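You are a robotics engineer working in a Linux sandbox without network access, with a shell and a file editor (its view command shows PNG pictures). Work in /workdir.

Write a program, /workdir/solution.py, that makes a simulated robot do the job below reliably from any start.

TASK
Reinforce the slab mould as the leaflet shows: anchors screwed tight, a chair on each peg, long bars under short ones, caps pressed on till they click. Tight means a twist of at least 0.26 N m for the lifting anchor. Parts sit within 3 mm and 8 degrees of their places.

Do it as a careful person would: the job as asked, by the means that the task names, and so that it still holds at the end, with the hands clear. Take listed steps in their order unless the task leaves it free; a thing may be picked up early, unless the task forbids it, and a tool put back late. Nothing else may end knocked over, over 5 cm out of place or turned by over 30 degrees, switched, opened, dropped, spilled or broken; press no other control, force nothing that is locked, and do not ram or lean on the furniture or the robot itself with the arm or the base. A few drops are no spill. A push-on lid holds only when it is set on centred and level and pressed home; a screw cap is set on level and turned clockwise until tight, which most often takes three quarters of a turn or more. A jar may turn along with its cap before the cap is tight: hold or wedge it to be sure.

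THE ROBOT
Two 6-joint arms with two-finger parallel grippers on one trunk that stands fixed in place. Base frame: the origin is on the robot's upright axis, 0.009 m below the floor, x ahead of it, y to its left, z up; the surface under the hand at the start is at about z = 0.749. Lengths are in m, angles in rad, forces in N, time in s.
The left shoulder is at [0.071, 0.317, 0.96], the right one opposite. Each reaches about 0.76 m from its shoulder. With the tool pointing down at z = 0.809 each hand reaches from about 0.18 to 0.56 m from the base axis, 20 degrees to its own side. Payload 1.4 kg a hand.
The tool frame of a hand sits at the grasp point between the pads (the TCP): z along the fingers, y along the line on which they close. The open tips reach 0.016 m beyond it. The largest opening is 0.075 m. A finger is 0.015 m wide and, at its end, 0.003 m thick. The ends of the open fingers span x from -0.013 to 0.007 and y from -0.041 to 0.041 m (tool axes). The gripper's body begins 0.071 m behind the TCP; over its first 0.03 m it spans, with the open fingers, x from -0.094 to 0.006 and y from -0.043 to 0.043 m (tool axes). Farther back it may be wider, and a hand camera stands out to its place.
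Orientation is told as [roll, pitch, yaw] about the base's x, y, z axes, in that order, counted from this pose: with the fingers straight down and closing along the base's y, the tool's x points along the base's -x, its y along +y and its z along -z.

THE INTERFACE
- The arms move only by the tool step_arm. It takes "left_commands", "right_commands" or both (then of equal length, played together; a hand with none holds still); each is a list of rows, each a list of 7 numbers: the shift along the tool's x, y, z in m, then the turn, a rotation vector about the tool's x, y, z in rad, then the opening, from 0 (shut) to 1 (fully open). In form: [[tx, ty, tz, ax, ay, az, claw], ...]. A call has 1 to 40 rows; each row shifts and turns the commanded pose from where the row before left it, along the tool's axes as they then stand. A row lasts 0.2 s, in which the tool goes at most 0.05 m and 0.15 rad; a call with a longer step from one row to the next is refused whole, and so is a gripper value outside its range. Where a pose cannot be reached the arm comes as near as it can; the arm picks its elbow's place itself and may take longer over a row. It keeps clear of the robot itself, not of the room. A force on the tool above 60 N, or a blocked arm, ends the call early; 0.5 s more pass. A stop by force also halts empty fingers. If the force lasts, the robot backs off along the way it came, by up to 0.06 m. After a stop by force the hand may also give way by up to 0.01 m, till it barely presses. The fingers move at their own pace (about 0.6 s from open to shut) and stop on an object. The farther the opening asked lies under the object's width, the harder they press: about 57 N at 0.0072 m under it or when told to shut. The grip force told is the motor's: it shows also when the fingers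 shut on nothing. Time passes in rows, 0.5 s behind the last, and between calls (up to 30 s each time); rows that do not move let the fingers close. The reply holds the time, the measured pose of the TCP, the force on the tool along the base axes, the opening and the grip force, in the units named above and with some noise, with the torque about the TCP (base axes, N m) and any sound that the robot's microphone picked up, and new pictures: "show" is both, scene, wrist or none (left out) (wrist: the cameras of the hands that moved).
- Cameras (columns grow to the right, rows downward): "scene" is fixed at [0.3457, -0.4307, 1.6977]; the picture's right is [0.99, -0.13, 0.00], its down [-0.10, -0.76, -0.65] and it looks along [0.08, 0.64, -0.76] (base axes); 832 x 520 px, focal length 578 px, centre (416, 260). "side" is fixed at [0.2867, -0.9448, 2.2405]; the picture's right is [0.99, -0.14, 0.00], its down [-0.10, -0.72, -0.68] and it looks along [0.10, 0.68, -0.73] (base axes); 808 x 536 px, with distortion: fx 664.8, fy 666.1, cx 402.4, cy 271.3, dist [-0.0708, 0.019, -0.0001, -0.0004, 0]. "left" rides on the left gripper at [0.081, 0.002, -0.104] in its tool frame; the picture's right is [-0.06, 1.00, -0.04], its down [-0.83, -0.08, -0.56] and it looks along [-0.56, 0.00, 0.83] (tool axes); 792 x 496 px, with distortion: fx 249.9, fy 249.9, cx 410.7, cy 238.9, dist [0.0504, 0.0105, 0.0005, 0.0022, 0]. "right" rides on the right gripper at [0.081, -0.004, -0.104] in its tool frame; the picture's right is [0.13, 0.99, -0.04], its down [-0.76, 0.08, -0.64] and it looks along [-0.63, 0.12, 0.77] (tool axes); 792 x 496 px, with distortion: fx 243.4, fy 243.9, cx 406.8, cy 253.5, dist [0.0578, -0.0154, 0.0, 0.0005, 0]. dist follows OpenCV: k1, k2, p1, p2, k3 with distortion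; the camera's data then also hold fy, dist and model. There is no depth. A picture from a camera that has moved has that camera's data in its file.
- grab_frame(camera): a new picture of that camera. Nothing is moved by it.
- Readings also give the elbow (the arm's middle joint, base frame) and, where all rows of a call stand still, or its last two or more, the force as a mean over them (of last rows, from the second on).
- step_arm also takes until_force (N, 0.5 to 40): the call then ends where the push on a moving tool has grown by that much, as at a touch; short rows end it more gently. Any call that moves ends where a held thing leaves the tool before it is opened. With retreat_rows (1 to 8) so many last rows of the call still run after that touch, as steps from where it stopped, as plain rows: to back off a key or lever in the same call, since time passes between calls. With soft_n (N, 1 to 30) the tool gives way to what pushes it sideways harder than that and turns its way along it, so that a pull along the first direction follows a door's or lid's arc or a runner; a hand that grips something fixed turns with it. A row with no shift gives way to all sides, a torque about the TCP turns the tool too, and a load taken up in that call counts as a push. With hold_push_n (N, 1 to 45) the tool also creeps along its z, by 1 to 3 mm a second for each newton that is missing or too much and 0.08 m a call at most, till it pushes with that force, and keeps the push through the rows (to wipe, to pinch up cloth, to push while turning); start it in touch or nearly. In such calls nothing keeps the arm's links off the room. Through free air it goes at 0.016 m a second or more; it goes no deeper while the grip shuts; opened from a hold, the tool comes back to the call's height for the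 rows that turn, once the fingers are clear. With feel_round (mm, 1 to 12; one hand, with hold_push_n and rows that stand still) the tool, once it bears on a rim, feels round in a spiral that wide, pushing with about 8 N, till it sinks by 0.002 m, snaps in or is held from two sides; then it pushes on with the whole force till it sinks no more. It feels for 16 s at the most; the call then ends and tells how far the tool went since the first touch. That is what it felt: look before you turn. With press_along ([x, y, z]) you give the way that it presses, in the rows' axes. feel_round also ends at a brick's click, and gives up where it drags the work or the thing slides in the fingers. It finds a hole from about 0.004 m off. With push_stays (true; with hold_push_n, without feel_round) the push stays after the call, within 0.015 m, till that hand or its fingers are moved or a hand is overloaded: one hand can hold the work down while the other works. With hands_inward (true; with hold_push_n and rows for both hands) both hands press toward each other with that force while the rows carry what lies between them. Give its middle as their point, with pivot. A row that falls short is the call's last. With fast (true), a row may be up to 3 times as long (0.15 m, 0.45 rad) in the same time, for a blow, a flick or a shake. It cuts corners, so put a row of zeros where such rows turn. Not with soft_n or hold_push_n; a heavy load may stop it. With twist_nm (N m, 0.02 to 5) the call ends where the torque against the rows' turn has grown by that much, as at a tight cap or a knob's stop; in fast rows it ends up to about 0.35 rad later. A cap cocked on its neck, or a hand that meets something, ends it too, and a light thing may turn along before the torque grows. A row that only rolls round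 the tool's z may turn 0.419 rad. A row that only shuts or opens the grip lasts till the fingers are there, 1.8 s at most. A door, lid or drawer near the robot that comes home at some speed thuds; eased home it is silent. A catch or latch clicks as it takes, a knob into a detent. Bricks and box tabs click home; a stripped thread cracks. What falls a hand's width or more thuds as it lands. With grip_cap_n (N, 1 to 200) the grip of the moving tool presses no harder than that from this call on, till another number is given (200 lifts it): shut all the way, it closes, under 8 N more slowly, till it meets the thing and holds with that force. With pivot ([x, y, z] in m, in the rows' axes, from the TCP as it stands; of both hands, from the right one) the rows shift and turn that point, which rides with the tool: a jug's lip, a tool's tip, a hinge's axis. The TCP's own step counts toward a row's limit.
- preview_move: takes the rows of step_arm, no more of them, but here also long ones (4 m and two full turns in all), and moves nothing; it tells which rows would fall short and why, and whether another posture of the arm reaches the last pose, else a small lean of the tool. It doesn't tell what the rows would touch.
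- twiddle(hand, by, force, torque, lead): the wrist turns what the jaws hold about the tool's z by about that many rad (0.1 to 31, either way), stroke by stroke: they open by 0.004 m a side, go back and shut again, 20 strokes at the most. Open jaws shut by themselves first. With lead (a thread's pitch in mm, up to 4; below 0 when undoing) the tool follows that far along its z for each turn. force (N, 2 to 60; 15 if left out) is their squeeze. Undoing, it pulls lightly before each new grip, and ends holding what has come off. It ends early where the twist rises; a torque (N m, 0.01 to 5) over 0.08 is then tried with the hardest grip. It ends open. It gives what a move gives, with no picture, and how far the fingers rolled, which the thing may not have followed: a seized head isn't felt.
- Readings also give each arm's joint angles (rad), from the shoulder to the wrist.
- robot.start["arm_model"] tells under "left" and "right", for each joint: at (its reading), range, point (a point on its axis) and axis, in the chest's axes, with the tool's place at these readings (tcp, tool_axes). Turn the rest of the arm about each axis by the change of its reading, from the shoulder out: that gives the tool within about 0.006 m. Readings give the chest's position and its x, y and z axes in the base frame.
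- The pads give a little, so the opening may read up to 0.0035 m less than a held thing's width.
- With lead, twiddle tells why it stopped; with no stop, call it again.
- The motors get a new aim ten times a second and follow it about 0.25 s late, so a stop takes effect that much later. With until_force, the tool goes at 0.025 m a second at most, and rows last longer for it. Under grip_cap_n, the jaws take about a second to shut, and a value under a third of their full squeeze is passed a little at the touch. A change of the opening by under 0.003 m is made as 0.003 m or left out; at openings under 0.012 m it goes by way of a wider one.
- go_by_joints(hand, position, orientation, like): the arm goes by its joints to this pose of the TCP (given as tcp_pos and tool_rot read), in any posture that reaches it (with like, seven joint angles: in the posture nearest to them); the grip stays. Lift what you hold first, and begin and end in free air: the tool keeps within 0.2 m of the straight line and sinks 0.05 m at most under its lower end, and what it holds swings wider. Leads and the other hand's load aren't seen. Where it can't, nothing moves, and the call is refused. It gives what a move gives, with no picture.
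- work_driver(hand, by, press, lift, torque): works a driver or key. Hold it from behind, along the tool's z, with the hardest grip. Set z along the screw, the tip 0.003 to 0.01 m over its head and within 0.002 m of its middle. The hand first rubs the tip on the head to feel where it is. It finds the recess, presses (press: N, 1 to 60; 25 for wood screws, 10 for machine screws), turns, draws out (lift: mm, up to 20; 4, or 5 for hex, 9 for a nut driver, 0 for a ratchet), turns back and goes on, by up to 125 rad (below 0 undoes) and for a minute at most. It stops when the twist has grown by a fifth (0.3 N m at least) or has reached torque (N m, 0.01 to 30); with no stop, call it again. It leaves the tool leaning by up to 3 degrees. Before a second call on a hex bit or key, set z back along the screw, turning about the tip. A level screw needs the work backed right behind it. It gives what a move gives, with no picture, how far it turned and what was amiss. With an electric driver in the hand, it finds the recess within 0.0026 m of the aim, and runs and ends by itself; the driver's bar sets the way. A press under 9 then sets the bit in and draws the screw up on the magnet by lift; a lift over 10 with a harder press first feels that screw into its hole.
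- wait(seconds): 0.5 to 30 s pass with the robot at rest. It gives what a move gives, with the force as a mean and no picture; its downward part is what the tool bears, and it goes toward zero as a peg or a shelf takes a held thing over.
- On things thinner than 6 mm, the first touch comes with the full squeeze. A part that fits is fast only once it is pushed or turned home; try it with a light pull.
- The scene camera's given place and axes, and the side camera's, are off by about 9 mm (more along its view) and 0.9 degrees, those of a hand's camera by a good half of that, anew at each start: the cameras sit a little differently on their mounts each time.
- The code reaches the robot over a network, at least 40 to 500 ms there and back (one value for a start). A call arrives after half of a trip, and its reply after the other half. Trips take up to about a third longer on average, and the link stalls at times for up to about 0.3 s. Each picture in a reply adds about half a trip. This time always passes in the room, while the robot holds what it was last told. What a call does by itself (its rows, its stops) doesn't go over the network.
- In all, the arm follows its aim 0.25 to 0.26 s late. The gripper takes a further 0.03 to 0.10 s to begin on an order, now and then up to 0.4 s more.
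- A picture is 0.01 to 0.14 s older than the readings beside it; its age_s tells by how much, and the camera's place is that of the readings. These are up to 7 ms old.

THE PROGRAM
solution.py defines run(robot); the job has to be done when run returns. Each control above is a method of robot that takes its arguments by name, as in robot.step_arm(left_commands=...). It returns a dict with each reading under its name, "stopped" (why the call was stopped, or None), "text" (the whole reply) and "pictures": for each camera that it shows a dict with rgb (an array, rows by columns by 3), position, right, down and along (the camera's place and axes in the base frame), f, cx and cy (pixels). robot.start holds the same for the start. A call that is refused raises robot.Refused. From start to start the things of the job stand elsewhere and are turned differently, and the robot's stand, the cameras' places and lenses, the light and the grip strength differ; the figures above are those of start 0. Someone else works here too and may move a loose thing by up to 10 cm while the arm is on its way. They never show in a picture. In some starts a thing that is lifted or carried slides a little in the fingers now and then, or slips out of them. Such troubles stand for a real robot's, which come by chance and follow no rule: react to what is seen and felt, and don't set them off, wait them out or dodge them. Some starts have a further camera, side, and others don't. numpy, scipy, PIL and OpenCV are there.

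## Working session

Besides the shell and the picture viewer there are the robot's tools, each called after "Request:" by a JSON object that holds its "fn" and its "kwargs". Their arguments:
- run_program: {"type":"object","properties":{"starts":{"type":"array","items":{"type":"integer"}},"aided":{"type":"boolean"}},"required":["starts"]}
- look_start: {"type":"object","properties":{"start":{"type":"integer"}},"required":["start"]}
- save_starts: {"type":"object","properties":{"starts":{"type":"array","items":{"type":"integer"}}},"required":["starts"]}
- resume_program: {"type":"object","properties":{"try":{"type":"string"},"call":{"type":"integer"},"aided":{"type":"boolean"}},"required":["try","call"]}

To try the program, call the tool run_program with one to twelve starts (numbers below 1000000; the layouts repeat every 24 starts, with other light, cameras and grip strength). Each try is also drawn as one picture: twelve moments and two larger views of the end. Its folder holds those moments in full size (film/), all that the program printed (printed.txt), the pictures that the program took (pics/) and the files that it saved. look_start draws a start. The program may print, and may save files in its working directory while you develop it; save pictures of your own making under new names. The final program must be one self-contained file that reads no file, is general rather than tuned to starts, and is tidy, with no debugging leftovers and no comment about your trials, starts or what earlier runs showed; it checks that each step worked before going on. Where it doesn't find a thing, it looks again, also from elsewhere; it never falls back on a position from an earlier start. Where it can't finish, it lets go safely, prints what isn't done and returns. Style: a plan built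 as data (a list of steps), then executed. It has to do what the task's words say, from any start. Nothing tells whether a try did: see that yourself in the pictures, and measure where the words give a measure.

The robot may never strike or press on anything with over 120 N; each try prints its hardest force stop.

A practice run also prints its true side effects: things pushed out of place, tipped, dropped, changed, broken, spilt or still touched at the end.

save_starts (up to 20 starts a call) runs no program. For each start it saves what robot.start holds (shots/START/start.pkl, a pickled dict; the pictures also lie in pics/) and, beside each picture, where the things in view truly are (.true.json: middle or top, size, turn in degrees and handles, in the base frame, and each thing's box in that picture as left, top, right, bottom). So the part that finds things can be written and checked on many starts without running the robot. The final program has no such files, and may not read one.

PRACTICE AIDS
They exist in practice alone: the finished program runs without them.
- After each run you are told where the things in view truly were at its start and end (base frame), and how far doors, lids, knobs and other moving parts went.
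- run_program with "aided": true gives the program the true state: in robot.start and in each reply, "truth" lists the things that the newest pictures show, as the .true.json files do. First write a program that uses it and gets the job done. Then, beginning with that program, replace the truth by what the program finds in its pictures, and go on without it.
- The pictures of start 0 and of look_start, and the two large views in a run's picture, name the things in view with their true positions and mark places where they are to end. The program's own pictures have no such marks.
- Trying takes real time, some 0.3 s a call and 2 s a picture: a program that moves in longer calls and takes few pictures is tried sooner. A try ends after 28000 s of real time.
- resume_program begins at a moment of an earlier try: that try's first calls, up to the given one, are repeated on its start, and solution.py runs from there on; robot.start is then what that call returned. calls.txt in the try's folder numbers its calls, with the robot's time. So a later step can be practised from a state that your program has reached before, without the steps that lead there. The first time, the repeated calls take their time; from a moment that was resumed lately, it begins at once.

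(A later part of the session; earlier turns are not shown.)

```bash
cd /workdir && cat src/s8a_planning.py | grep -v "# DEBUG"
```

```text
# ---------------------------------------------------------------------------- choosing grasps

HOVER, OVERHEAD = 0.055, 0.048
LEAST_MARGIN = 0.004
SHORTEST_STROKE = 8
WIDTHS = {ANCHOR: (26, 34.2), CHAIR: (29, 31.4), CAP: (39.3, 39.3), LONG_BAR: (10, 10), SHORT_BAR: (10, 10)}
SPANS = {ANCHOR: (-28, 28), CHAIR: (-20, 21), CAP: (-8, 6.5), LONG_BAR: (-50, 50), SHORT_BAR: (-50, 50)}
DRAG_GAPS = {ANCHOR: 0, CHAIR: 0.011, CAP: 0, LONG_BAR: 0, SHORT_BAR: 0}
LONGEST_DRAG = 0.09
LENS = np.array([0.081, 0, -0.104])


def holds_of(part):
    """The ways to hold a part, as its poses in the tool's frame, with the cost of each.

    The pads close across the part's axis, which passes them at some depth beyond the TCP. The pitch
    is the angle by which the fingers lean away from that axis. The part had better not crowd the camera.
    """
    all_round = np.arange(-20, 21) * 0.12
    if part.kind in BARS:
        along, spin, pitch, depth = grid([-32, 0, 32], [0], PI / 2 + np.arange(-3, 8) * 0.13, [8, 12.5]).T
        cost = np.abs(along) / 100 + (depth - 8) / 10
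    elif part.kind is CHAIR:
        along, spin, pitch, depth = grid([-2, 13], np.arange(6) * PI / 12, all_round, [8]).T
        cost = (along + 2) / 25 + 0.3 * np.abs(spin - PI / 4)
    elif part.kind is CAP:
        along, spin, pitch, depth = grid([-4, 0, 2.5, 4.5], [0], all_round, [8]).T
        cost = np.abs(along) / 20
    else:
        along, spin, pitch, depth = grid([-6, 23], [0], all_round, [8]).T
        by_shank = np.where((pitch < -0.65) | (pitch > 1.25), 0, np.inf)
        cost = np.where(along < 0, by_shank, 1.0 * (np.abs(pitch) > 0.65))
    tools = shift(z=along * part.size) @ turn(2, spin) @ turn(1, PI - pitch) @ shift(z=-depth * MM)
    cost += 2.5 * (part.solid.distance(apply(part.pose @ tools, LENS[None])[:, 0]) < 0.025)
    return inv(tools[cost < np.inf]), cost[cost < np.inf]


def raised(tools, height):
    """Tool poses lifted along the plane between the fingers."""
    closing = tools[..., :3, 1]
    return shift(*np.moveaxis(unit(UP - closing * closing[..., 2:]) * np.expand_dims(height, -1), -1, 0)) @ tools


def slant(tools):
    """The cost of tool poses that don't point straight down."""
    return np.where(tools[..., 2, 2] < -0.4, 1.2 * (1 + tools[..., 2, 2]) + 0.5 * np.abs(tools[..., 2, 1]), np.inf)


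def strain(joints):
    """The cost of postures near a joint's limit or with a straight elbow, where the arm is least exact."""
    room = joint_room(joints)
    return np.where(room > 0.03, 4 * np.maximum(0.15 - room, 0) + 2 * np.maximum(0.8 - joints[..., 2], 0), np.inf)


@dataclass
class Touch:
    """How a hand is to be laid to a part, and at what cost.

    A part that it can't lift it is to drag some way, or to shove with a bar that it takes up as a stick.
    """
    arm: Arm
    part: Thing
    tool: np.ndarray
    cost: float
    opening: float = None
    drag: np.ndarray = field(default_factory=lambda: np.zeros(3))
    stick: object = None


@dataclass
class Leg:
    """One carry on a part's way: its grasp, where the part is put, and the cost of the whole way."""
    grasp: Touch
    target: np.ndarray
    cost: float


def cheapest(options):
    return min(options, key=lambda option: option.cost)


class Planner:
    """Chooses grasps, and places to put a part down for another grasp."""

    def __init__(self, arms, bench):
        self.arms, self.bench = arms, bench
        self.random = np.random.default_rng(1)
        self.failed, self.origins = [], []

    @cached_property
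    def limits(self):
        """The rectangle, square to the mould, round all that stood on the bench at first. There surely is a top."""
        bench = self.bench
        corners = [solid.corners for solid in bench.walls + bench.rack] + [part.middle for part in bench.parts]
        foot = bench.leaflet.corners[np.argsort(bench.leaflet.corners[:, 2])[:4]]
        bounds = np.quantile(apply(inv(bench.ground), np.vstack([*corners, foot])), [0, 1], 0)
        return box(bounds + [-UP, UP], bench.ground)

    def balls(self, arm, part, margin=LEAST_MARGIN):
        narrow, wide = np.array(WIDTHS[part.kind]) * part.size
        return hand_balls(arm, narrow + 2 * LEAST_MARGIN, wide + 2 * margin)

    def opening(self, arm, part, tool):
        """An opening that leaves the fingers about as much room outside as inside."""
        for margin in (0.014, 0.011, 0.008, 0.006, LEAST_MARGIN):
            if self.bench.clearance(raised(tool[None], 0.003), self.balls(arm, part, margin), part)[0] > 0.6 * margin:
                break
        return WIDTHS[part.kind][1] * part.size + 2 * margin

    def misgiving(self, tools):
        """The extra cost of tool poses like those at which something has failed."""
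        return sum(1.5 * (norm((tools - failed) * [1, 1, 1, 12], axis=(-2, -1)) < 0.6) for failed in self.failed)

    def burden(self, part, pose):
        """The cost of lifting a part, maybe a little aslant, from under bars. A bar in its place has to stay there."""
        balls, rises = part_balls(part, pose), np.arange(2, 15)[:, None] * 0.004
        shaft = balls[:, :3] + rises[..., None] * UP
        radii = np.where(shaft[..., 2] > pose[2, 3], balls[:, 3] + rises / 5 - MM, -np.inf)
        return sum(np.inf if bar in self.bench.fixed else 2 for bar in self.bench.parts
                   if bar is not part and bar.kind in BARS and (bar.solid.distance(shaft) < radii).any())

    def exposure(self, part, pose):
        """The cost of putting a heavy part down where it might roll off the bench. The mould's walls would hold it."""
        spot = pose[:3, 3]
        return 0 if self.bench.in_mould(spot) else WEIGHT[part.kind] * max(1.2 + 4 * self.limits.distance(spot), 0.5)

    def costs(self, arm, tools, balls, but, steep=True):
        """The cost of taking each of some tool poses from above."""
        cost = slant(tools) if steep else np.zeros(tools.shape[:-2])
        for height, weight, least in ((0, 1, 0.0015), (HOVER, 0.2, 0.004)):
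            fair = cost < np.inf
            poses = raised(tools[fair], height)
            joints = arm.joints_for(poses, rounds=2)
            extra = weight * strain(joints)
            able = extra < np.inf
            room = np.minimum(self.bench.clearance(poses[able], balls, but, most=0.02),
                              arm_room(self.bench, arm, joints[able], poses[able], balls))
            extra[able] += np.where(room > least, (0.0035 / np.maximum(room, least)) ** 2, np.inf)
            cost[fair] += extra
        fair = cost < np.inf
        cost[fair] += 0.1 * strain(arm.joints_for(shift(z=OVERHEAD) @ tools[fair], rounds=2))
        return cost + self.misgiving(tools)

    def reach(self, arm, part, pose, holds, sweep=0):
        """For each hold, the cost and the tool pose of the best grasp of a part at a pose.

        With a sweep, the hand must be able to turn the part clockwise through so many of its twins.
        """
        tools = pose @ part.kind.twins @ inv(holds)[:, None]
        cost = self.costs(arm, tools, self.balls(arm, part), part)
        cost = np.max([np.roll(cost, step, 1) for step in range(sweep + 1)], 0)
        return cost.min(1), tools[np.arange(len(holds)), cost.argmin(1)]

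    def best_sweep(self, arm, part, pose, holds, sweeps):
        """Cost, tool pose and sweep of the best grasp, where longer sweeps are worth some cost."""
        options = []
        for sweep in sweeps:
            cost, tools = self.reach(arm, part, pose, holds, sweep)
            options.append((cost.min() + 8 / (sweep + 1), tools[cost.argmin()], sweep))
        return min(options, key=lambda option: option[0])

    def stages(self, part, tilts, count):
        """Some roomy places on the bench top and the mould's floor where a part could rest."""
        bench, tries = self.bench, 150 * count
        inside = self.random.random((tries, 1)) < (0.7 if part.kind is ANCHOR else 0.3)
        extents = np.where(inside, [*INNER * MM, 0], [0.3, 0.55, 0])
        spots = bench.dropped(apply(bench.ground, self.random.uniform(-extents, extents)))
        rests = np.array([part.resting(np.zeros(3), 0, tilt).pose for tilt in tilts])
        poses = shift(*spots.T) @ turn(2, self.random.uniform(-PI, PI, tries)) @ self.random.choice(rests, tries)
        balls = part_balls(part, np.eye(4))
        points = apply(poses, balls[::3, :3])
        bumps = apply(bench.mould.pose, np.vstack([PEGS, STUDS]) * bench.size)[:, :2]
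        poses = poses[(self.limits.distance(points).max(1) < -0.01) & (self.stretch(spots) < 0.54)
                      & (norm(points[:, :, None, :2] - bumps, axis=-1).min((1, 2)) > 0.018)]
        room = bench.clearance(shift(z=0.012) @ poses, balls, part, most=0.03)
        return poses[room > self.random.uniform(0.012, 0.026, len(poses))][:count]

    def perches(self, bar, count):
        """Some places where a bar would lie across the mould's walls, even if it rolled a little."""
        bench, tries = self.bench, 40 * count
        radius, _, half = bar.solid.half
        spots = shift(*self.random.uniform(-INNER, INNER, (tries, 2)).T * bench.size, WALL_HEIGHT * bench.size + radius)
        poses = bench.mould.pose @ spots @ turn(2, self.random.uniform(0, PI, tries)) @ turn(1, PI / 2)
        along = np.outer([-half, half], np.arange(4, 15) / 16).ravel()
        under = apply(poses, grid([radius + MM], [-0.015, 0.015], along))
        borne = np.min([wall.distance(under) for wall in bench.walls], 0) < 0
        return poses[borne.reshape(tries, 4, -1).any(2).all(1)][:count]

    def berths(self, bar):
        """The free places outside of the mould from which such a bar has been taken."""
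        others = self.bench.solids(but=bar)
        return [was.pose for was in self.origins if was.kind is bar.kind and not self.bench.in_mould(was.middle)
                and all(solid.distance(was.middle) > 0.01 for solid in others)]

    def stretch(self, points):
        """How far some points are from the nearer shoulder."""
        return np.min([norm((points - arm.base[:3, 3])[..., :2], axis=-1) for arm in self.arms], 0)

    def next_leg(self, parts, goal):
        """The first carry of the cheapest way that takes one of some parts to a goal, maybe over stages."""
        part, carrier = parts[0], next((arm for arm in self.arms if arm.held), None)
        holds, own = holds_of(part)
        sweep = SHORTEST_STROKE * (part.kind is ANCHOR)

        def table(thing, pose, arms, holds):
            grasps = [self.reach(arm, thing, pose, holds, sweep * (pose is goal)) for arm in arms]
            cost, tools = map(np.array, zip(*grasps))
            if pose is goal:
                return 2 * cost + np.where((sweep > 0) & (holds[:, 2, 2] > -0.8), np.inf, 0), tools
            return cost + (self.burden(thing, pose) if pose is thing.pose else self.exposure(thing, pose) / 2), tools

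        starts = [] if carrier else [table(thing, thing.pose, self.arms, holds) for thing in parts]
        stand_in = part if len(parts) == 1 else replace(part)
        stops, costs, laden = [], [], []
        for count, tilts, enough in ((0, [0], 3.6), (20, [0], 5.2), (40, [0], 6.5), (60, part.kind.tilts[:2], 0)):
            stages = self.perches(part, count) if count and part.kind in BARS else self.stages(stand_in, tilts, count)
            for pose in stages if count else [goal]:
                stops.append(pose)
                costs.append(table(stand_in, pose, self.arms, holds)[0])
                laden += [table(part, pose, [carrier], carrier.hold[None])[0].item()] if carrier else []
            between = np.array([(row + costs + own).min((1, 2)) + 1 for row in costs])
            onward = np.r_[0, np.min(between + np.r_[0, between[0, 1:]], 1)[1:]]
            legs = [Leg(None, stop, 1 + cost + rest) for stop, cost, rest in zip(stops, laden, onward)]
            for thing, (cost, tools) in zip(parts, starts):
                total = 1 + cost + own + costs + onward[:, None, None]
                stop, arm, hold = peak(-total)
                grasp = Touch(self.arms[arm], thing, tools[arm, hold], cost[arm, hold])
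                legs.append(Leg(grasp, stops[stop], total.min()))
            if cheapest(legs).cost < enough or starts and min(cost.min() for cost, _ in starts) == np.inf:
                break
        return cheapest(legs)

    def put_away(self, arm):
        """The leg to where a held part can be let go with the least fall, however it is held.

        If it can be, the mould is kept free and the part rests in its usual way. A bar goes back to the rack.
        """
        part = arm.held
        poses = self.stages(part, part.kind.tilts[0] + PI * np.linspace(-1, 1, 41) ** 3, 200)
        lifts = 0.014 * self.random.random(len(poses)) ** 3
        falls = lifts - (poses[:, 2, :3] @ np.vstack(part.kind.pieces).T).min(1) * part.size
        upset = np.abs(np.arccos(poses[:, 2, 2].clip(-1, 1)) - part.kind.tilts[0])
        costs = (150 * (falls - falls.min(initial=1)) + 1.5 * self.bench.in_mould(poses[:, :3, 3])
                 + 2.5 * (upset > 0.5) + 4 * (upset > 1.8))
        options = list(zip(shift(z=lifts) @ poses, costs))
        if part.kind in BARS:
            options += [(pose @ shift(z=slide), 20 * abs(slide) - 3)
                        for pose in self.berths(part) for slide in np.arange(-3, 4) * 0.01]
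            options += [(pose, 3) for pose in self.perches(part, 40)]
        return cheapest(Leg(None, pose, cost + self.exposure(part, pose) * (part.kind is ANCHOR)
                            + self.reach(arm, part, pose, arm.hold[None])[0].item()) for pose, cost in options)

    def breed(self, touch, propose, bounds):
        """A touch with the best tool pose that can be bred from random choices within some bounds.

        Propose gives the tool poses of some choices, and their own costs. A touch that lacks room costs 9 or more.
        """
        arm, part, drag = touch.arm, touch.part, touch.drag
        balls = hand_balls(arm, touch.opening, touch.opening)
        stations = [(0, 0), (HOVER, 0), (0.015, 0), (0.035, 0)] + [(0, 1), (0, 0.33), (0, 0.67), (HOVER, 1)] * any(drag)
        choices = self.random.uniform(-bounds, bounds, (15000, len(bounds)))
        for spread in np.outer(0.8 ** np.arange(12), np.minimum(bounds / 4, 0.17)):
            tools, cost = propose(*choices.T)
            hidden = self.bench.hides(part.middle, (raised(tools, HOVER) @ arm.mount)[:, :3, 3])
            cost, room = cost + slant(tools) + self.misgiving(tools) + 0.7 * hidden, np.ones(len(cost))
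            for height, share in stations:
                fair = np.flatnonzero((cost < np.inf) & (room > -0.012))
                poses = shift(*share * drag) @ raised(tools[fair], height)
                joints = arm.joints_for(poses, rounds=2)
                cost[fair] += strain(joints) / len(stations)
                able = cost[fair] < np.inf
                fair, poses, joints = fair[able], poses[able], joints[able]
                clearance = self.bench.clearance(poses, balls, part if drag.any() else None, most=0.008)
                room[fair] = np.min([room[fair], clearance, arm_room(self.bench, arm, joints, poses, balls)], 0)
            cost += (0.003 / np.maximum(room, MM)) ** 2 + 3000 * np.maximum(MM - room, 0)
            best = choices[np.argsort(cost)[:np.clip((cost < np.inf).sum(), 1, 30)]]
            choices = np.vstack([best, self.random.normal(self.random.choice(best, 250), spread).clip(-bounds, bounds)])
        return replace(touch, tool=tools[cost.argmin()], cost=touch.cost + (cost.min() if cost.min() < 9 else np.inf))

    def awkward_grasps(self, part):
        """Grasps for a part that none of the usual holds fits. Their bite is how far its axis lies within the pads.

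        A fallen chair or cap is best taken from near its top, so that it can be stood up.
        """
        narrow, wide = np.array(WIDTHS[part.kind]) * part.size
        low, high = np.array(SPANS[part.kind]) * part.size
        line, fallen = np.linspace(low, high, 60), int(part.kind in (CHAIR, CAP) and part.axis[2] < 0.5)

        def propose(spin, pitch, lean, along, inset, aside):
            square = shift(inset, aside, along) @ turn(1, PI - pitch) @ shift(z=-0.008)
            x, _, z = np.moveaxis(apply(inv(square), np.outer(line, UP)) - FINGER[0, 2] * UP, -1, 0)
            within = np.min([FINGER[2, 0] - x, -z, 0.8 * (x + FINGER[2, 0]) - 0.6 * z], 0)
            bite = np.minimum(within, np.minimum(line - low, high - line)).max(1)
            cost = (0.003 / np.maximum(bite, MM)) ** 2 + 3 * np.abs(lean) + fallen * np.abs(np.abs(pitch) - 1)
            return (part.pose @ turn(2, spin) @ shift(z=along) @ turn(0, lean) @ shift(z=-along) @ square,
                    np.where(bite > MM, cost, np.inf))

        bounds = np.array([4, 3, 0.4, high + 0.008, 0.012, 0.004])
        openings = [narrow + 0.008, wide + 0.011] + [wide + 0.022] * fallen
        return [self.breed(Touch(arm, part, None, self.burden(part, part.pose), opening), propose, bounds)
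                for arm in self.arms for opening in openings]

    def ways_out(self, part):
        """For each direction in which a part can slide, the best shift that way and its cost."""
        bench, balls, (holds, own) = self.bench, part_balls(part, np.eye(4)), holds_of(part)
        lengths = np.arange(1, 21) * 0.015
        for way in ring(1, 0, np.arange(16) * PI / 8) @ bench.ground[:3, :3].T:
            poses = shift(*np.outer(way, np.r_[0, lengths])) @ part.pose
            room = bench.clearance(shift(z=0.003) @ poses, balls, part)
            free = np.cumprod((room[1:] > min(room[0], 0.003) - MM) & (self.limits.distance(poses[1:, :3, 3]) < MM))
            options = []
            for k in filter(free.item, (0, 1, 3, 5, 8, 11, 15, 19)):
                spot = poses[k + 1, :3, 3]
                cramped = max(0.07 - min(solid.distance(spot + 0.04 * UP) for solid in bench.tall), 0)
                far = max(self.stretch(spot) - 0.58, 0)
                grasp = min((self.reach(arm, part, poses[k + 1], holds)[0] + own).min() for arm in self.arms)
                grasp = min(grasp, 6 if k > 1 else 8) + min(self.burden(part, poses[k + 1]), 8)
                options.append((grasp + 20 * (cramped + far) + 9 * lengths[k], lengths[k]))
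                if grasp < 1.5:
                    break
            if options:
                yield way * min(options)[1], min(options)[0]

    def drags(self, part, way, cost):
        """Ways to drag a part toward a better place by its top: with both fingertips, or with one of an open hand."""
        top = part.top
        spread = np.eye(3)[:2] * 0.013 if abs(part.axis[2]) > 0.5 else np.outer([0.025, 0], part.axis)

        def propose(azimuth, tilt, yaw, *place):
            turns = turn(2, azimuth) @ turn(1, PI - tilt) @ turn(2, azimuth - yaw)
            corners = apply(turns, np.vstack(both_fingers(FINGER_AS_SEEN[0][:4], opening)[fingers]))
            weights = np.exp(-corners[..., 2:] / MM)
            spots = top + np.transpose(place) @ spread - (corners * weights).sum(1) / weights.sum(1)
            return shift(*spots.T) @ turns, 2 * np.hypot(*place) ** 2

        for opening, fingers in ((DRAG_GAPS[part.kind], slice(2)), (0.052, slice(1)), (0.052, slice(1, 2))):
            for length, arm in itertools.product((LONGEST_DRAG, 0.025), self.arms):
                touch = Touch(arm, part, None, cost + 1.5 * (length < LONGEST_DRAG) + 3 * (fingers != slice(2)),
                              opening, way * min(1, length / norm(way)))
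                yield touch, propose, np.array([2, 1.15, 4, 1, 1])

    def shoves(self, part, way, cost):
        """Ways to shove a part toward a better place with a bar that is held nearly upright, its foot leading."""
        bench, behind = self.bench, ((part.middle - np.vstack(part.pieces)) @ unit(way)).max() + 0.012
        spots = bench.dropped(part.middle + apply(turn(2, heading(way)), grid([-behind], [0, -0.004, 0.004], [0])))
        spot = spots[bench.clearance(shift(*spots.T), np.array([[0, 0, 0.01, 0]]), part, most=0.025).argmax()]
        bars, shares = [bar for bar in bench.loose if bar.kind in BARS], np.linspace(0, 1, int(norm(way) / 0.02) + 2)
        for bar, arm, lean in itertools.product(bars, self.arms, (0, 0.25)):
            spin = np.cross(UP, lean * unit(spot - arm.base[:3, 3]) - 0.2 * unit(way))
            upright = nudged(shift(*spot), np.r_[0.007 * UP, spin]) @ shift(z=bar.solid.half[2])
            holds = np.array([hold for hold, own in zip(*holds_of(bar)) if own < 0.4])
            grasp, grasps = self.reach(arm, bar, bar.pose, holds)
            if grasp.min() > 3 or bench.clearance(upright[None], part_balls(bar, np.eye(4)), bar)[0] < 0.004:
                continue
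            tools, balls = upright @ bar.kind.twins @ inv(holds)[:, None], self.balls(arm, bar) + [0, 0, 0, 0.008]
            stations = [self.costs(arm, shift(*share * way) @ tools, balls, bar, steep=False) for share in shares]
            total = (np.maximum.accumulate(stations) + (grasp + 8 * (1 - shares[:, None]))[..., None])[1:]
            last, hold, twin = peak(-total)
            yield Touch(arm, part, tools[hold, twin], cost + lean + total.min(), None, way * shares[1 + last],
                        Touch(arm, bar, grasps[hold], grasp[hold]))

    def last_resort(self, part):
        """The best way to get at a part that lies badly: an awkward grasp, a shove or a drag.

        A drag may tip a chair, and an anchor tends to roll away from under it.
        """
        best = cheapest(self.awkward_grasps(part))
        ways = sorted(self.ways_out(part), key=lambda way: way[1]) if best.cost > 2.7 else []
        for rank, (way, cost) in enumerate(ways):
            if part.kind not in BARS and cost + 1 < best.cost:
                best = cheapest([best, *self.shoves(part, way, cost + 1)])
            for touch, propose, bounds in self.drags(part, way, cost + (3 if part.kind in (ANCHOR, CHAIR) else -1)):
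                if rank < 4 and touch.cost + 1 < best.cost:
                    best = cheapest([best, self.breed(touch, propose, bounds)])
        return best
```

```bash
cd /workdir && cat src/s9_job.py | grep -v "# DEBUG"; cat dev/chk.py
```

```text
# ---------------------------------------------------------------------------- the job

@dataclass(eq=False)
class Step:
    """One part and its place: nominal millimetres from the middle of the mould's floor, and its turn."""
    kind: Kind
    place: np.ndarray
    turned: np.ndarray = field(default_factory=lambda: np.eye(4))

    def __str__(self):
        return f"{self.kind.name} at {self.place[0]:.0f}, {self.place[1]:.0f} mm"


PLAN = ([Step(ANCHOR, stud + 28.2 * UP) for stud in STUDS]
        + [Step(CHAIR, peg + 23.4 * UP) for peg in PEGS]
        + [Step(LONG_BAR, np.array([x, 0, 25.4]), turn(0, PI / 2) @ turn(2, PI / 2)) for x in (60, -60)]
        + [Step(SHORT_BAR, np.array([0, y, 35.4]), turn(1, PI / 2)) for y in (-110, 0, 110)]
        + [Step(CAP, peg + 48 * UP) for peg in PEGS])
ATTEMPTS, LIKE_MISHAPS = 60, 10
DEAREST_WAY = 10


def bench_cells(bench):
    cells = bench.dropped(plane_cells(bench.ground @ shift(0.05), (0.3, 0.55), 0.02).reshape(-1, 3)) + 0.012 * UP
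    return cells[(bench.clearance(shift(*cells.T), np.zeros((1, 4))) > 0.01) & (cells[:, 0] > 0.1)]


def survey(rig, postures):
    """Calibrate the arms and find the mould. Returns the bench and the views that were taken."""
    for arm in rig.arms:
        rig.command(arm, arm.motors)
        arm.opening = FULL_GAP
    views = [view for joints in postures for view in rig.play({arm: [joints] for arm in rig.arms}, look=True)[1]]
    calibration = Calibration(rig.arms, views)
    rig.play({arm: [PARKED[arm.name]] for arm in rig.arms})
    points = calibration.solve()
    bench = Bench(calibration.views, points)
    mover, cells = Mover(rig, bench), bench_cells(bench)
    for arm in rig.arms:
        views = []
        for peg in PEGS[[1, 2, 4, 5]]:
            around = apply(bench.mould.pose, (ring(50, 0)[::3] + peg * 0.6) * bench.size)
            views.append(mover.look_at(around, arms=[arm], unlike=views[-1:]))
            calibration.add(views[-1])
    for _ in range(8):
        calibration.add(mover.look_at(cells, need=unseen(bench, calibration.views, cells)))
    points = calibration.solve()
    return Bench(calibration.views, points), calibration.views


def unseen(bench, views, cells):
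    """How much each cell still needs to be looked at."""
    return np.exp(-3 * sum(bench.worth(view, view.pose[None], cells)[0] ** 2 for view in views))


def sits(part, pose):
    """Whether a part is at a pose, with some allowance for what the cameras miss."""
    off = misfit(part, pose)
    return norm(off[:2]) < 0.002 and abs(off[2]) < 0.0023 and norm(off[3:]) < 0.1


def is_set_on(part, goal):
    """Whether a part stands on its seat, or has gone part of the way home from there."""
    start = shift(z=PROUD[part.kind] * part.size) @ goal
    off = misfit(part, start)
    engaged = PROUD[part.kind] and off[2] > 0 and norm(off[:2]) < 0.004 and norm(off[3:]) < 0.12
    return engaged or sits(part, start)


class Worker(Hands):
    """Carries out the steps of the plan and checks each one."""

    def __init__(self, rig, bench):
        super().__init__(rig, bench)
        self.chosen = self.last_seen = None
        self.done, self.jostled = {}, False
        self.seatings = dict.fromkeys(PLAN, 0)

    @property
    def to_do(self):
        return [step for step in PLAN if step not in self.done]

    def search(self, kinds, views, around=None):
        """Look, from more and more places, till parts of some kinds are found."""
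        cells = bench_cells(self.bench)
        for count in range(14):
            doubtful = []
            if len(views) >= 3:
                kinds, doubtful = find_parts(self.bench, views, kinds)
            if not kinds:
                return
            doubtful = [part for part in doubtful if part.kind in kinds and part.match > 0.35]
            if doubtful and count % 2 == 0:
                view = self.look_at(doubtful[0].solid.corners[::4], unlike=views[-2:])
            else:
                away = 0 if around is None else norm((cells - around)[:, :2], axis=1) / (0.1 + 0.04 * count)
                need = np.exp(-away ** 2) * unseen(self.bench, views, cells)
                view = self.look_at(cells, need=need, unlike=views[-1:])
            views.append(self.register(view))

    def find_again(self, kind, around):
        """Search for a part that has gone astray. In the mould, where it may be near its place, look closer."""
        count = len(self.bench.parts)
        self.search([kind], [], around)
        if len(self.bench.parts) == count:
            raise Trouble(f"the {kind.name} was not found")
        if self.bench.in_mould(self.bench.parts[-1].middle):
            self.inspect(self.bench.parts[-1])

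    def measure(self, part, pose, view):
        """See how a part sits. One view will do for a small part that it shows clearly at the pose it should have."""
        seen = self.sight(view, part, 4) if part.kind in (CHAIR, CAP) else None
        if seen and seen.match > 0.6 and seen.seen > 100 and sits(seen, pose):
            part.move(seen.pose)
        else:
            self.inspect(part, [view])

    def fetch(self, touch):
        """Pick a part up, or slide it and see where it has got to."""
        part = self.chosen = touch.part
        if not touch.drag.any():
            self.pick_up(touch)
        else:
            (self.shove if touch.stick else self.drag)(touch)
            self.bench.parts.remove(part)
            self.find_again(part.kind, part.middle)

    def rescue(self, parts):
        """Get at one of some parts that lie badly, or first at a neighbour that is in the way."""
        touch = cheapest(map(self.planner.last_resort, parts))
        if touch.cost > 6:
            others = [part for part in self.bench.loose if part not in parts and part.kind not in BARS
                      and norm(part.middle - touch.part.middle) < 0.13]
            touch = cheapest([touch, *map(self.planner.last_resort, others)])
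        if touch.cost == np.inf:
            self.inspect(touch.part)
            raise Trouble(f"no way was found to get at the {touch.part.kind.name}")
        self.jostled |= touch.drag.any()
        self.fetch(touch)

    def advance(self, parts, step):
        """Take one of some parts a leg nearer to a step's goal."""
        goal = self.goal_of(step)
        leg = self.planner.next_leg(parts, goal)
        if leg.grasp and (leg.cost > DEAREST_WAY or leg.grasp.cost > 3):
            self.rescue(parts)
            return
        if leg.grasp:
            self.fetch(leg.grasp)
        elif leg.cost > DEAREST_WAY:
            leg = self.planner.put_away(self.rig.carrier)
        arm, part = self.rig.carrier, self.rig.carrier.held
        if leg.target is not goal:
            self.set_down(arm, leg.target)
            return
        target = self.carry(arm, shift(z=PROUD[part.kind] * part.size) @ goal, exact=True)
        if not self.seat(arm, target):
            self.lay_aside(arm)
            self.jostled = True
            self.inspect(part)
            raise Trouble(f"the {part.kind.name} does not go into its seat")
        self.seatings[step] += 1
        part.move(target)
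        if part.kind is ANCHOR:
            self.fasten(part, step)
        else:
            self.let_go(arm)
            self.measure(part, target, self.register(self.lift(arm)))

    def fasten(self, part, step):
        """Screw or press a part that is set on its seat."""
        goal = self.goal_of(step)
        if part.kind is ANCHOR:
            self.screw(part, goal)
            arm = self.rig.carrier
            self.let_go(arm)
            self.inspect(part, [self.register(self.lift(arm))])
        elif part.kind is CAP:
            if not self.rig.clicked:
                self.press(part)
            if not self.rig.clicked:
                self.inspect(part)
                if part.middle[2] - goal[2, 3] > PROUD[CAP] * part.size / 2 or not is_set_on(part, goal):
                    raise Trouble("the cap has not gone home")
            self.rig.clicked = False
            part.move(goal)
        self.accept(part, step)

    def is_centred(self, part, step):
        """Whether a bar, which nothing guides along its length, is near enough to its place not to be laid anew."""
        along = misfit(part, self.goal_of(step))[:3] @ part.axis
        return part.kind not in BARS or abs(along) < (0.9 + 0.2 * self.seatings[step]) * MM

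    def accept(self, part, step):
        """Count a step as done if its part sits as it should."""
        if sits(part, self.goal_of(step)) and self.is_centred(part, step):
            self.bench.fixed.append(part)
            self.done[step] = part

    def recover(self, trouble):
        """Draw the hands back after a mishap, and look for a part that has gone astray."""
        lost = trouble.part if isinstance(trouble, Lost) else None
        if lost:
            self.bench.parts.remove(lost)
            self.last_seen = lost.middle
        for arm in self.rig.arms:
            if lost and arm.held is lost:
                arm.held, self.last_seen = None, arm.tool[:3, 3]
            if self.bench.clearance(arm.tool[None], self.balls(arm), arm.held)[0] < 0.01:
                self.lift(arm, look=False)
            self.jostled |= norm(arm.tool[:3, 3] - self.bench.mould.middle) < 0.2
        if lost:
            self.find_again(lost.kind, self.last_seen)

    def review(self):
        """See whether the chairs and bars that nothing lies on have been knocked; if so, take their steps up anew."""
        for step, part in reversed(list(self.done.items())):
            above = [self.done[later] for later in PLAN[PLAN.index(step) + 1:] if later in self.done]
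            points = part_balls(part, part.pose)[:, :3]
            if part.kind in (CHAIR, *BARS) and all(other.solid.distance(points).min() > 0.012 for other in above):
                self.bench.fixed.remove(self.done.pop(step))
                self.measure(part, self.goal_of(step), self.register(self.look_at(part.solid.corners[::6])))
                self.accept(part, step)
        self.jostled = False

    def goal_of(self, step):
        """The pose that a step's part is to have. A cap goes where its chair has been seen to stand."""
        goal = self.bench.mould.pose @ shift(*step.place * self.bench.size) @ step.turned
        if step.kind is CAP:
            chair = min((part for part in self.bench.fixed if part.kind is CHAIR),
                        key=lambda part: norm(part.middle - goal[:3, 3]))
            goal[:2, 3] = (goal[:2, 3] + chair.middle[:2]) / 2
        return goal

    def attempt(self, step):
        """Do the next thing that a step needs. Returns whether it is done, or an earlier step has to come first."""
        if step is not self.to_do[0]:
            return True
        kind, goal, arm = step.kind, self.goal_of(step), self.rig.carrier
        loose = [part for part in self.bench.loose if part.kind is kind]
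        nearby = sorted((part for part in loose if self.bench.in_mould(part.middle)),
                        key=lambda part: norm(part.middle - goal[:3, 3]))[:1]
        shaft = part_balls(Thing(kind, goal, self.bench.size), goal)[:, :3] + np.arange(8)[:, None, None] * 0.01 * UP
        strays = [part for part in self.bench.loose
                  if part.kind is not kind and part.solid.distance(shaft).min() < 0.005]
        if arm and arm.held.kind is kind:
            self.advance([arm.held], step)
        elif arm:
            self.set_down(arm, self.planner.put_away(arm).target)
        elif self.jostled:
            self.review()
        elif strays:
            self.rescue(strays)
        elif nearby and is_set_on(nearby[0], goal) and self.is_centred(nearby[0], step):
            self.fasten(nearby[0], step)
        elif loose:
            self.advance(nearby or [part for part in loose if part is self.chosen] or loose, step)
        else:
            self.find_again(kind, self.last_seen)
        return step in self.done

    def withdraw(self):
        """Put down whatever is held and take both hands out of the way."""
        if self.rig.carrier:
            self.set_down(self.rig.carrier, self.planner.put_away(self.rig.carrier).target)
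        self.park(self.rig.arms)
        return True

    def persist(self, action, attempts):
        """Repeat an action till it tells of success or keeps failing alike, making good what goes wrong on the way."""
        trouble, mishaps = None, []
        for _ in range(attempts):
            try:
                if trouble:
                    pending, trouble = trouble, None
                    self.recover(pending)
                if action():
                    return
                mishaps.clear()
            except MISHAPS as mishap:
                trouble = mishap
                mishaps.append(str(mishap))
                if mishaps.count(str(mishap)) == LIKE_MISHAPS:
                    break
        raise trouble or Trouble("the part does not come to sit in its place")

    def do(self, step):
        self.persist(lambda: self.attempt(step), ATTEMPTS)


def prepare(rig, swings=(0, 0.15, -0.15)):
    """Find the bench and its parts. If that fails, look again with the arms swung aside."""
    try:
        bench, views = survey(rig, SURVEY + swings[0] * np.eye(6)[0])
    except MISHAPS:
        if len(swings) == 1:
            raise
        return prepare(rig, swings[1:])
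    worker = Worker(rig, bench)
    worker.search([step.kind for step in PLAN], list(views))
    return worker


def run(robot):
    try:
        worker = prepare(Rig(robot))
    except MISHAPS as mishap:
        print(f"Nothing is done: {mishap}.")
        return
    try:
        while worker.to_do:
            worker.do(worker.to_do[0])
    except MISHAPS as mishap:
        print(f"Stopped: {mishap}. Not done: {'; '.join(map(str, worker.to_do))}.")
    try:
        worker.persist(worker.withdraw, 4)
    except MISHAPS as mishap:
        print(f"The hands are not clear: {mishap}.")
import numpy as np
def check(D):
    for s,d in D.items():
        c,l,sh=[np.array(x.split(),float).reshape(-1,2) for x in d]; m=c.mean(0); y=np.linalg.svd(c-m)[2][0]; y*=np.sign(y[1]); R=np.array([[y[1],-y[0]],y]).T; k=np.abs((c-m)@y).sum()/440
        off=lambda P,G:np.linalg.norm(((P-m)@R)[:,None]-k*np.array(G),axis=-1).min(0)
        print(s,'chairs max %.1f'%off(c,[[x,v] for x in(60,-60) for v in(0,110,-110)]).max(),'long',off(l,[[60,0],[-60,0]]).round(1),'short',off(sh,[[0,-110],[0,0],[0,110]]).round(1))
```

```bash
cd /workdir && cat src/s7_moving.py | grep -v "# DEBUG"
```

```text
# ---------------------------------------------------------------------------- moving about

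PARKED = {"left": np.array([0.9, 0.0, 1.6, 1.4, 0.0, 0.0]), "right": np.array([-0.9, 0.0, 1.6, 1.4, 0.0, 0.0])}
FREE_AIR, SAG_PER_NEWTON = 0.025, 0.022
WEIGHT = {ANCHOR: 2.0, CHAIR: 0.2, CAP: 0.1, LONG_BAR: 1.9, SHORT_BAR: 1.3}
ROBOT = [box(np.vstack([TRUNK, TRUNK - 0.01 * UP])),
         *(Solid(pose, np.array([0.05, 0.05, 0.12]), True) for pose in SHOULDERS.values())]
WRIST_MOTOR = np.array([[-0.075, 0, 0, 0.041]])


def loop(corners, spacing):
    """Points along a closed polygon."""
    return np.vstack([np.linspace(a, b, int(norm(b - a) / spacing) + 1, endpoint=False)
                      for a, b in zip(corners, np.roll(corners, -1, 0))])


def hand_balls(arm, shut, wide):
    """Balls that stand for a hand whose fingers move between two openings."""
    order, points = [0, 1, 3, 2], []
    tip, root = (FINGER[rows][order] + np.outer([0, 1, 1, 0], [0, (wide - shut) / 2, 0])
                 for rows in (slice(0, 4), slice(4, 12, 2)))
    for share in np.linspace(0, 1, 9) ** 1.5:
        points += both_fingers(loop(tip + (root - tip) * share, 0.009 + 0.02 * share), shut)
    points = np.vstack(points + [loop(HAND_BODY[k::2][order], 0.025) for k in (0, 1)])
    stalk = np.linspace([*arm.mount[:3, 3], 0.022], [0, 0, -0.125, 0.012], 5)
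    wrist = np.linspace([-0.044, 0, -0.125, 0.04], [-0.044, 0, -0.24, 0.045], 5)
    return np.vstack([np.c_[points, 0.03 * (FINGER[0, 2] - points[:, 2])], stalk, wrist])


def part_balls(part, pose):
    """Balls that stand for a part at some pose."""
    radius, _, half = part.solid.half
    if part.kind in BARS:
        return np.c_[apply(pose, grid([0], [0], np.linspace(radius - half, half - radius, 40))), np.full(40, radius)]
    points = np.vstack(part.kind.pieces)[::2] * part.size
    return np.c_[apply(pose, points), np.zeros(len(points))]


def arm_room(bench, arm, joints, tools, hand):
    """How far the motor that stands out from the wrist stays from everything, in each of some postures, and
    the hand from where the robot, which goes by its readings, would stop it short of itself."""
    wrists = tools @ shift(*-WRIST_TO_TCP) @ turn(2, -joints[:, 5])
    points = apply(SHOULDERS[arm.name] @ forward(joints), hand[:, :3])
    return np.minimum(bench.clearance(wrists, WRIST_MOTOR), 2 * (room_among(ROBOT, points, hand[:, 3], 0.03) - 0.009))


class Mover:
    """Takes the hands through free air and points their cameras."""

    def __init__(self, rig, bench):
        self.rig, self.bench = rig, bench
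        self.random = np.random.default_rng(0)

    def balls(self, arm):
        hand = hand_balls(arm, arm.gap, max(arm.gap, arm.opening))
        return hand if arm.held is None else np.vstack([hand, part_balls(arm.held, arm.hold)])

    def room(self, arm, joints):
        """How far hand and load stay from everything in each of some postures."""
        tools, hand = arm.pose_at(joints), hand_balls(arm, arm.gap, max(arm.gap, arm.opening))
        return np.minimum(self.bench.clearance(tools, self.balls(arm), arm.held),
                          arm_room(self.bench, arm, joints, tools, hand))

    def shortfall(self, arm, path):
        """By how much a joint path lacks room. It may begin in a tight place, if it leads away from it."""
        joints = np.vstack([np.linspace(a, b, int(np.abs(b - a).max() / 0.08) + 8) for a, b in zip(path, path[1:])])
        room, places = self.room(arm, joints), arm.pose_at(joints)[:, :3, 3]
        return (np.minimum(0.8 * room[0] + 0.12 * norm(places - places[0], axis=1), FREE_AIR) - room).max()

    def roomiest(self, arm, paths):
        """The first of some paths that has room, or else the one that comes nearest to it."""
        tried = []
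        for path in paths:
            tried.append((self.shortfall(arm, path), len(tried), path))
            if tried[-1][0] <= 0:
                break
        if not tried or min(tried)[0] > 0.012:
            raise Trouble("no free way was found for the hand")
        return min(tried)[2]

    def way_up(self, arm, joints):
        """A joint path from a posture to one in which hand and load are above everything, even as they sag."""
        pose, balls = arm.pose_at(joints), self.balls(arm)
        level = self.bench.height + (FLOOR_HEIGHT + WALL_HEIGHT) * self.bench.size + FREE_AIR

        def lowest(poses):
            return (apply(poses, balls[:, :3])[..., 2] - balls[:, 3]).min(-1)

        if lowest(pose) > level and self.room(arm, joints[None])[0] > FREE_AIR:
            return [joints]
        outward = turn(2, joints[0])[:3, :3]
        boldness = np.linspace(0, 1.5, 300)[:, None]
        steps = self.random.normal([-0.05, 0, 0.03, 0, -0.15, 0], [0.07, 0.05, 0.03, 0.1, 0.25, 0.1], (300, 6))
        rise = level + 0.01 + (SAG_PER_NEWTON * WEIGHT[arm.held.kind] if arm.held else 0) - lowest(pose)
        steps = (steps * boldness) @ block_diag(outward, outward).T + np.eye(6)[2] * rise
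        poses = np.array([nudged(pose, step) for step in steps])
        ends = arm.joints_for(poses)
        ends = ends[(joint_room(ends) > 0.02) & (lowest(poses) > level)]
        return self.roomiest(arm, [[joints, end] for end in ends[self.room(arm, ends) > FREE_AIR][:80]])

    def route(self, arm, goal):
        rise, fall = self.way_up(arm, arm.links), self.way_up(arm, goal)
        a, b = rise[-1], fall[-1]
        high = np.r_[(a + b)[0] / 2, 0.3, 1.2, 1.4, 0, (a + b)[5] / 2]
        vias = (a + b) / 2 + np.linspace(0.2, 1.2, 40)[:, None] * (self.random.normal(high, 0.2, (40, 6)) - (a + b) / 2)
        over = self.roomiest(arm, [[a, b]] + [[a, via, b] for via in vias[joint_room(vias) > 0.02]])
        return rise[1:] + over[1:] + fall[-2::-1]

    def park(self, arms):
        for arm in arms:
            if np.abs(arm.links - PARKED[arm.name]).max() > 0.1:
                self.follow(arm, self.route(arm, PARKED[arm.name]))

    def go(self, arm, goal, look=False):
        """Take an arm to some joint angles, with the other arm parked."""
        self.park([other for other in self.rig.arms if other is not arm])
        self.rig.command(arm, arm.command)
        arm.drift, arm.bias = np.eye(4), np.zeros(6)
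        return self.follow(arm, self.route(arm, goal), look=look)

    def follow(self, arm, path, pace=0.7, **options):
        stop, views = self.rig.play({arm: path}, pace, **options)
        if arm.held and arm.gap < 0.003:
            raise Lost(arm.held)
        if stop:
            raise Trouble(f"the {arm.name} hand was stopped: {stop}")
        return views

    def look_at(self, points, need=1.0, arms=None, unlike=(), square_to=np.zeros(3)):
        """Take a picture from where some points show best: unlike some earlier views, and square to a line."""
        options = []
        for arm in arms or self.rig.arms:
            joints = self.random.uniform([-0.6, -0.3, 0.5, 0.6, -0.5, -1.9], [0.6, 1.3, 2.4, 1.5, 0.5, 1.9], (4000, 6))
            aims = self.random.choice(points, len(joints), p=None if np.isscalar(need) else need / need.sum())
            joints[:, 0] = np.clip(joints[:, 0] + heading(aims - arm.base[:3, 3]), -1.3, 1.3)
            poses = arm.pose_at(joints)
            fair = (np.abs(poses[:, 2, 3] - self.bench.height - 0.2) < 0.1) & (poses[:, 2, 2] < -0.55)
            joints, cameras = joints[fair][:700], poses[fair][:700] @ arm.mount
            merit = (self.bench.worth(arm.lens, cameras, points) * need).sum(1)
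            sides = unit(cameras[:, :3, 3] - points.mean(0))
            for view in unlike:
                merit *= np.minimum(norm(sides - unit(view.eye - points.mean(0)), axis=1) / 0.7, 1)
            merit *= (1 - 0.04 * np.abs(joints - arm.links).max(1)) / (1 + (4 * sides @ square_to) ** 2)
            options += [(merit[k], arm, joints[k]) for k in np.argsort(-merit)[:150]]
        for _, arm, joints in sorted(options, key=lambda option: -option[0]):
            tool, hand = arm.pose_at(joints[None]), hand_balls(arm, 0, FULL_GAP)
            height = (apply(tool, hand[:, :3])[..., 2] - hand[:, 3]).min() - self.bench.height
            room = min(self.bench.clearance(tool, hand), arm_room(self.bench, arm, joints[None], tool, hand))
            if min(room, height - 0.05) > FREE_AIR:
                arm.opening = FULL_GAP
                return self.go(arm, joints, look=True)[0]
        raise Trouble("no place to look from was found")
```

```bash
cd /workdir && cat ov.sh n2.sh; grep -il "has left\|leaves\|slipp\|no longer" runs/*/printed.txt | head -50; grep -h -i "has left\|leaves\|slipp\|no longer" runs/*/printed.txt | cut -c1-220 | head -30
```

```text
#!/bin/bash
# ov.sh RUN FROM TO: one-line overview of events
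awk -v a=$2 -v b=$3 '($1>=a && $1<=b)' runs/$1/notes.txt | grep -E "DROP |TROUBLE|ODD|PUSH|ASIDE|CRASH|SHOVE|AWAY| STEP |held thing|heard${4:+|$4}" | grep -v "snap" | sed -e 's/; the commanded.*//' -e 's/ at .* mm cpu.*//' -e 's/TEXT step_arm//' -e 's/TROUBLE the//' -e 's/\] \[.*\] \[/] [/' | cut -c1-70 | head -${N:-45} | paste -sd'|'
#!/bin/bash
# n2.sh RUN FROM TO [extra exclude regex]
awk -v a=$2 -v b=$3 '($1>=a && $1<=b)' runs/$1/notes.txt | grep -vE "register|^[0-9]+ end |twist${4:+|$4}" | cut -c1-${W:-125}
```

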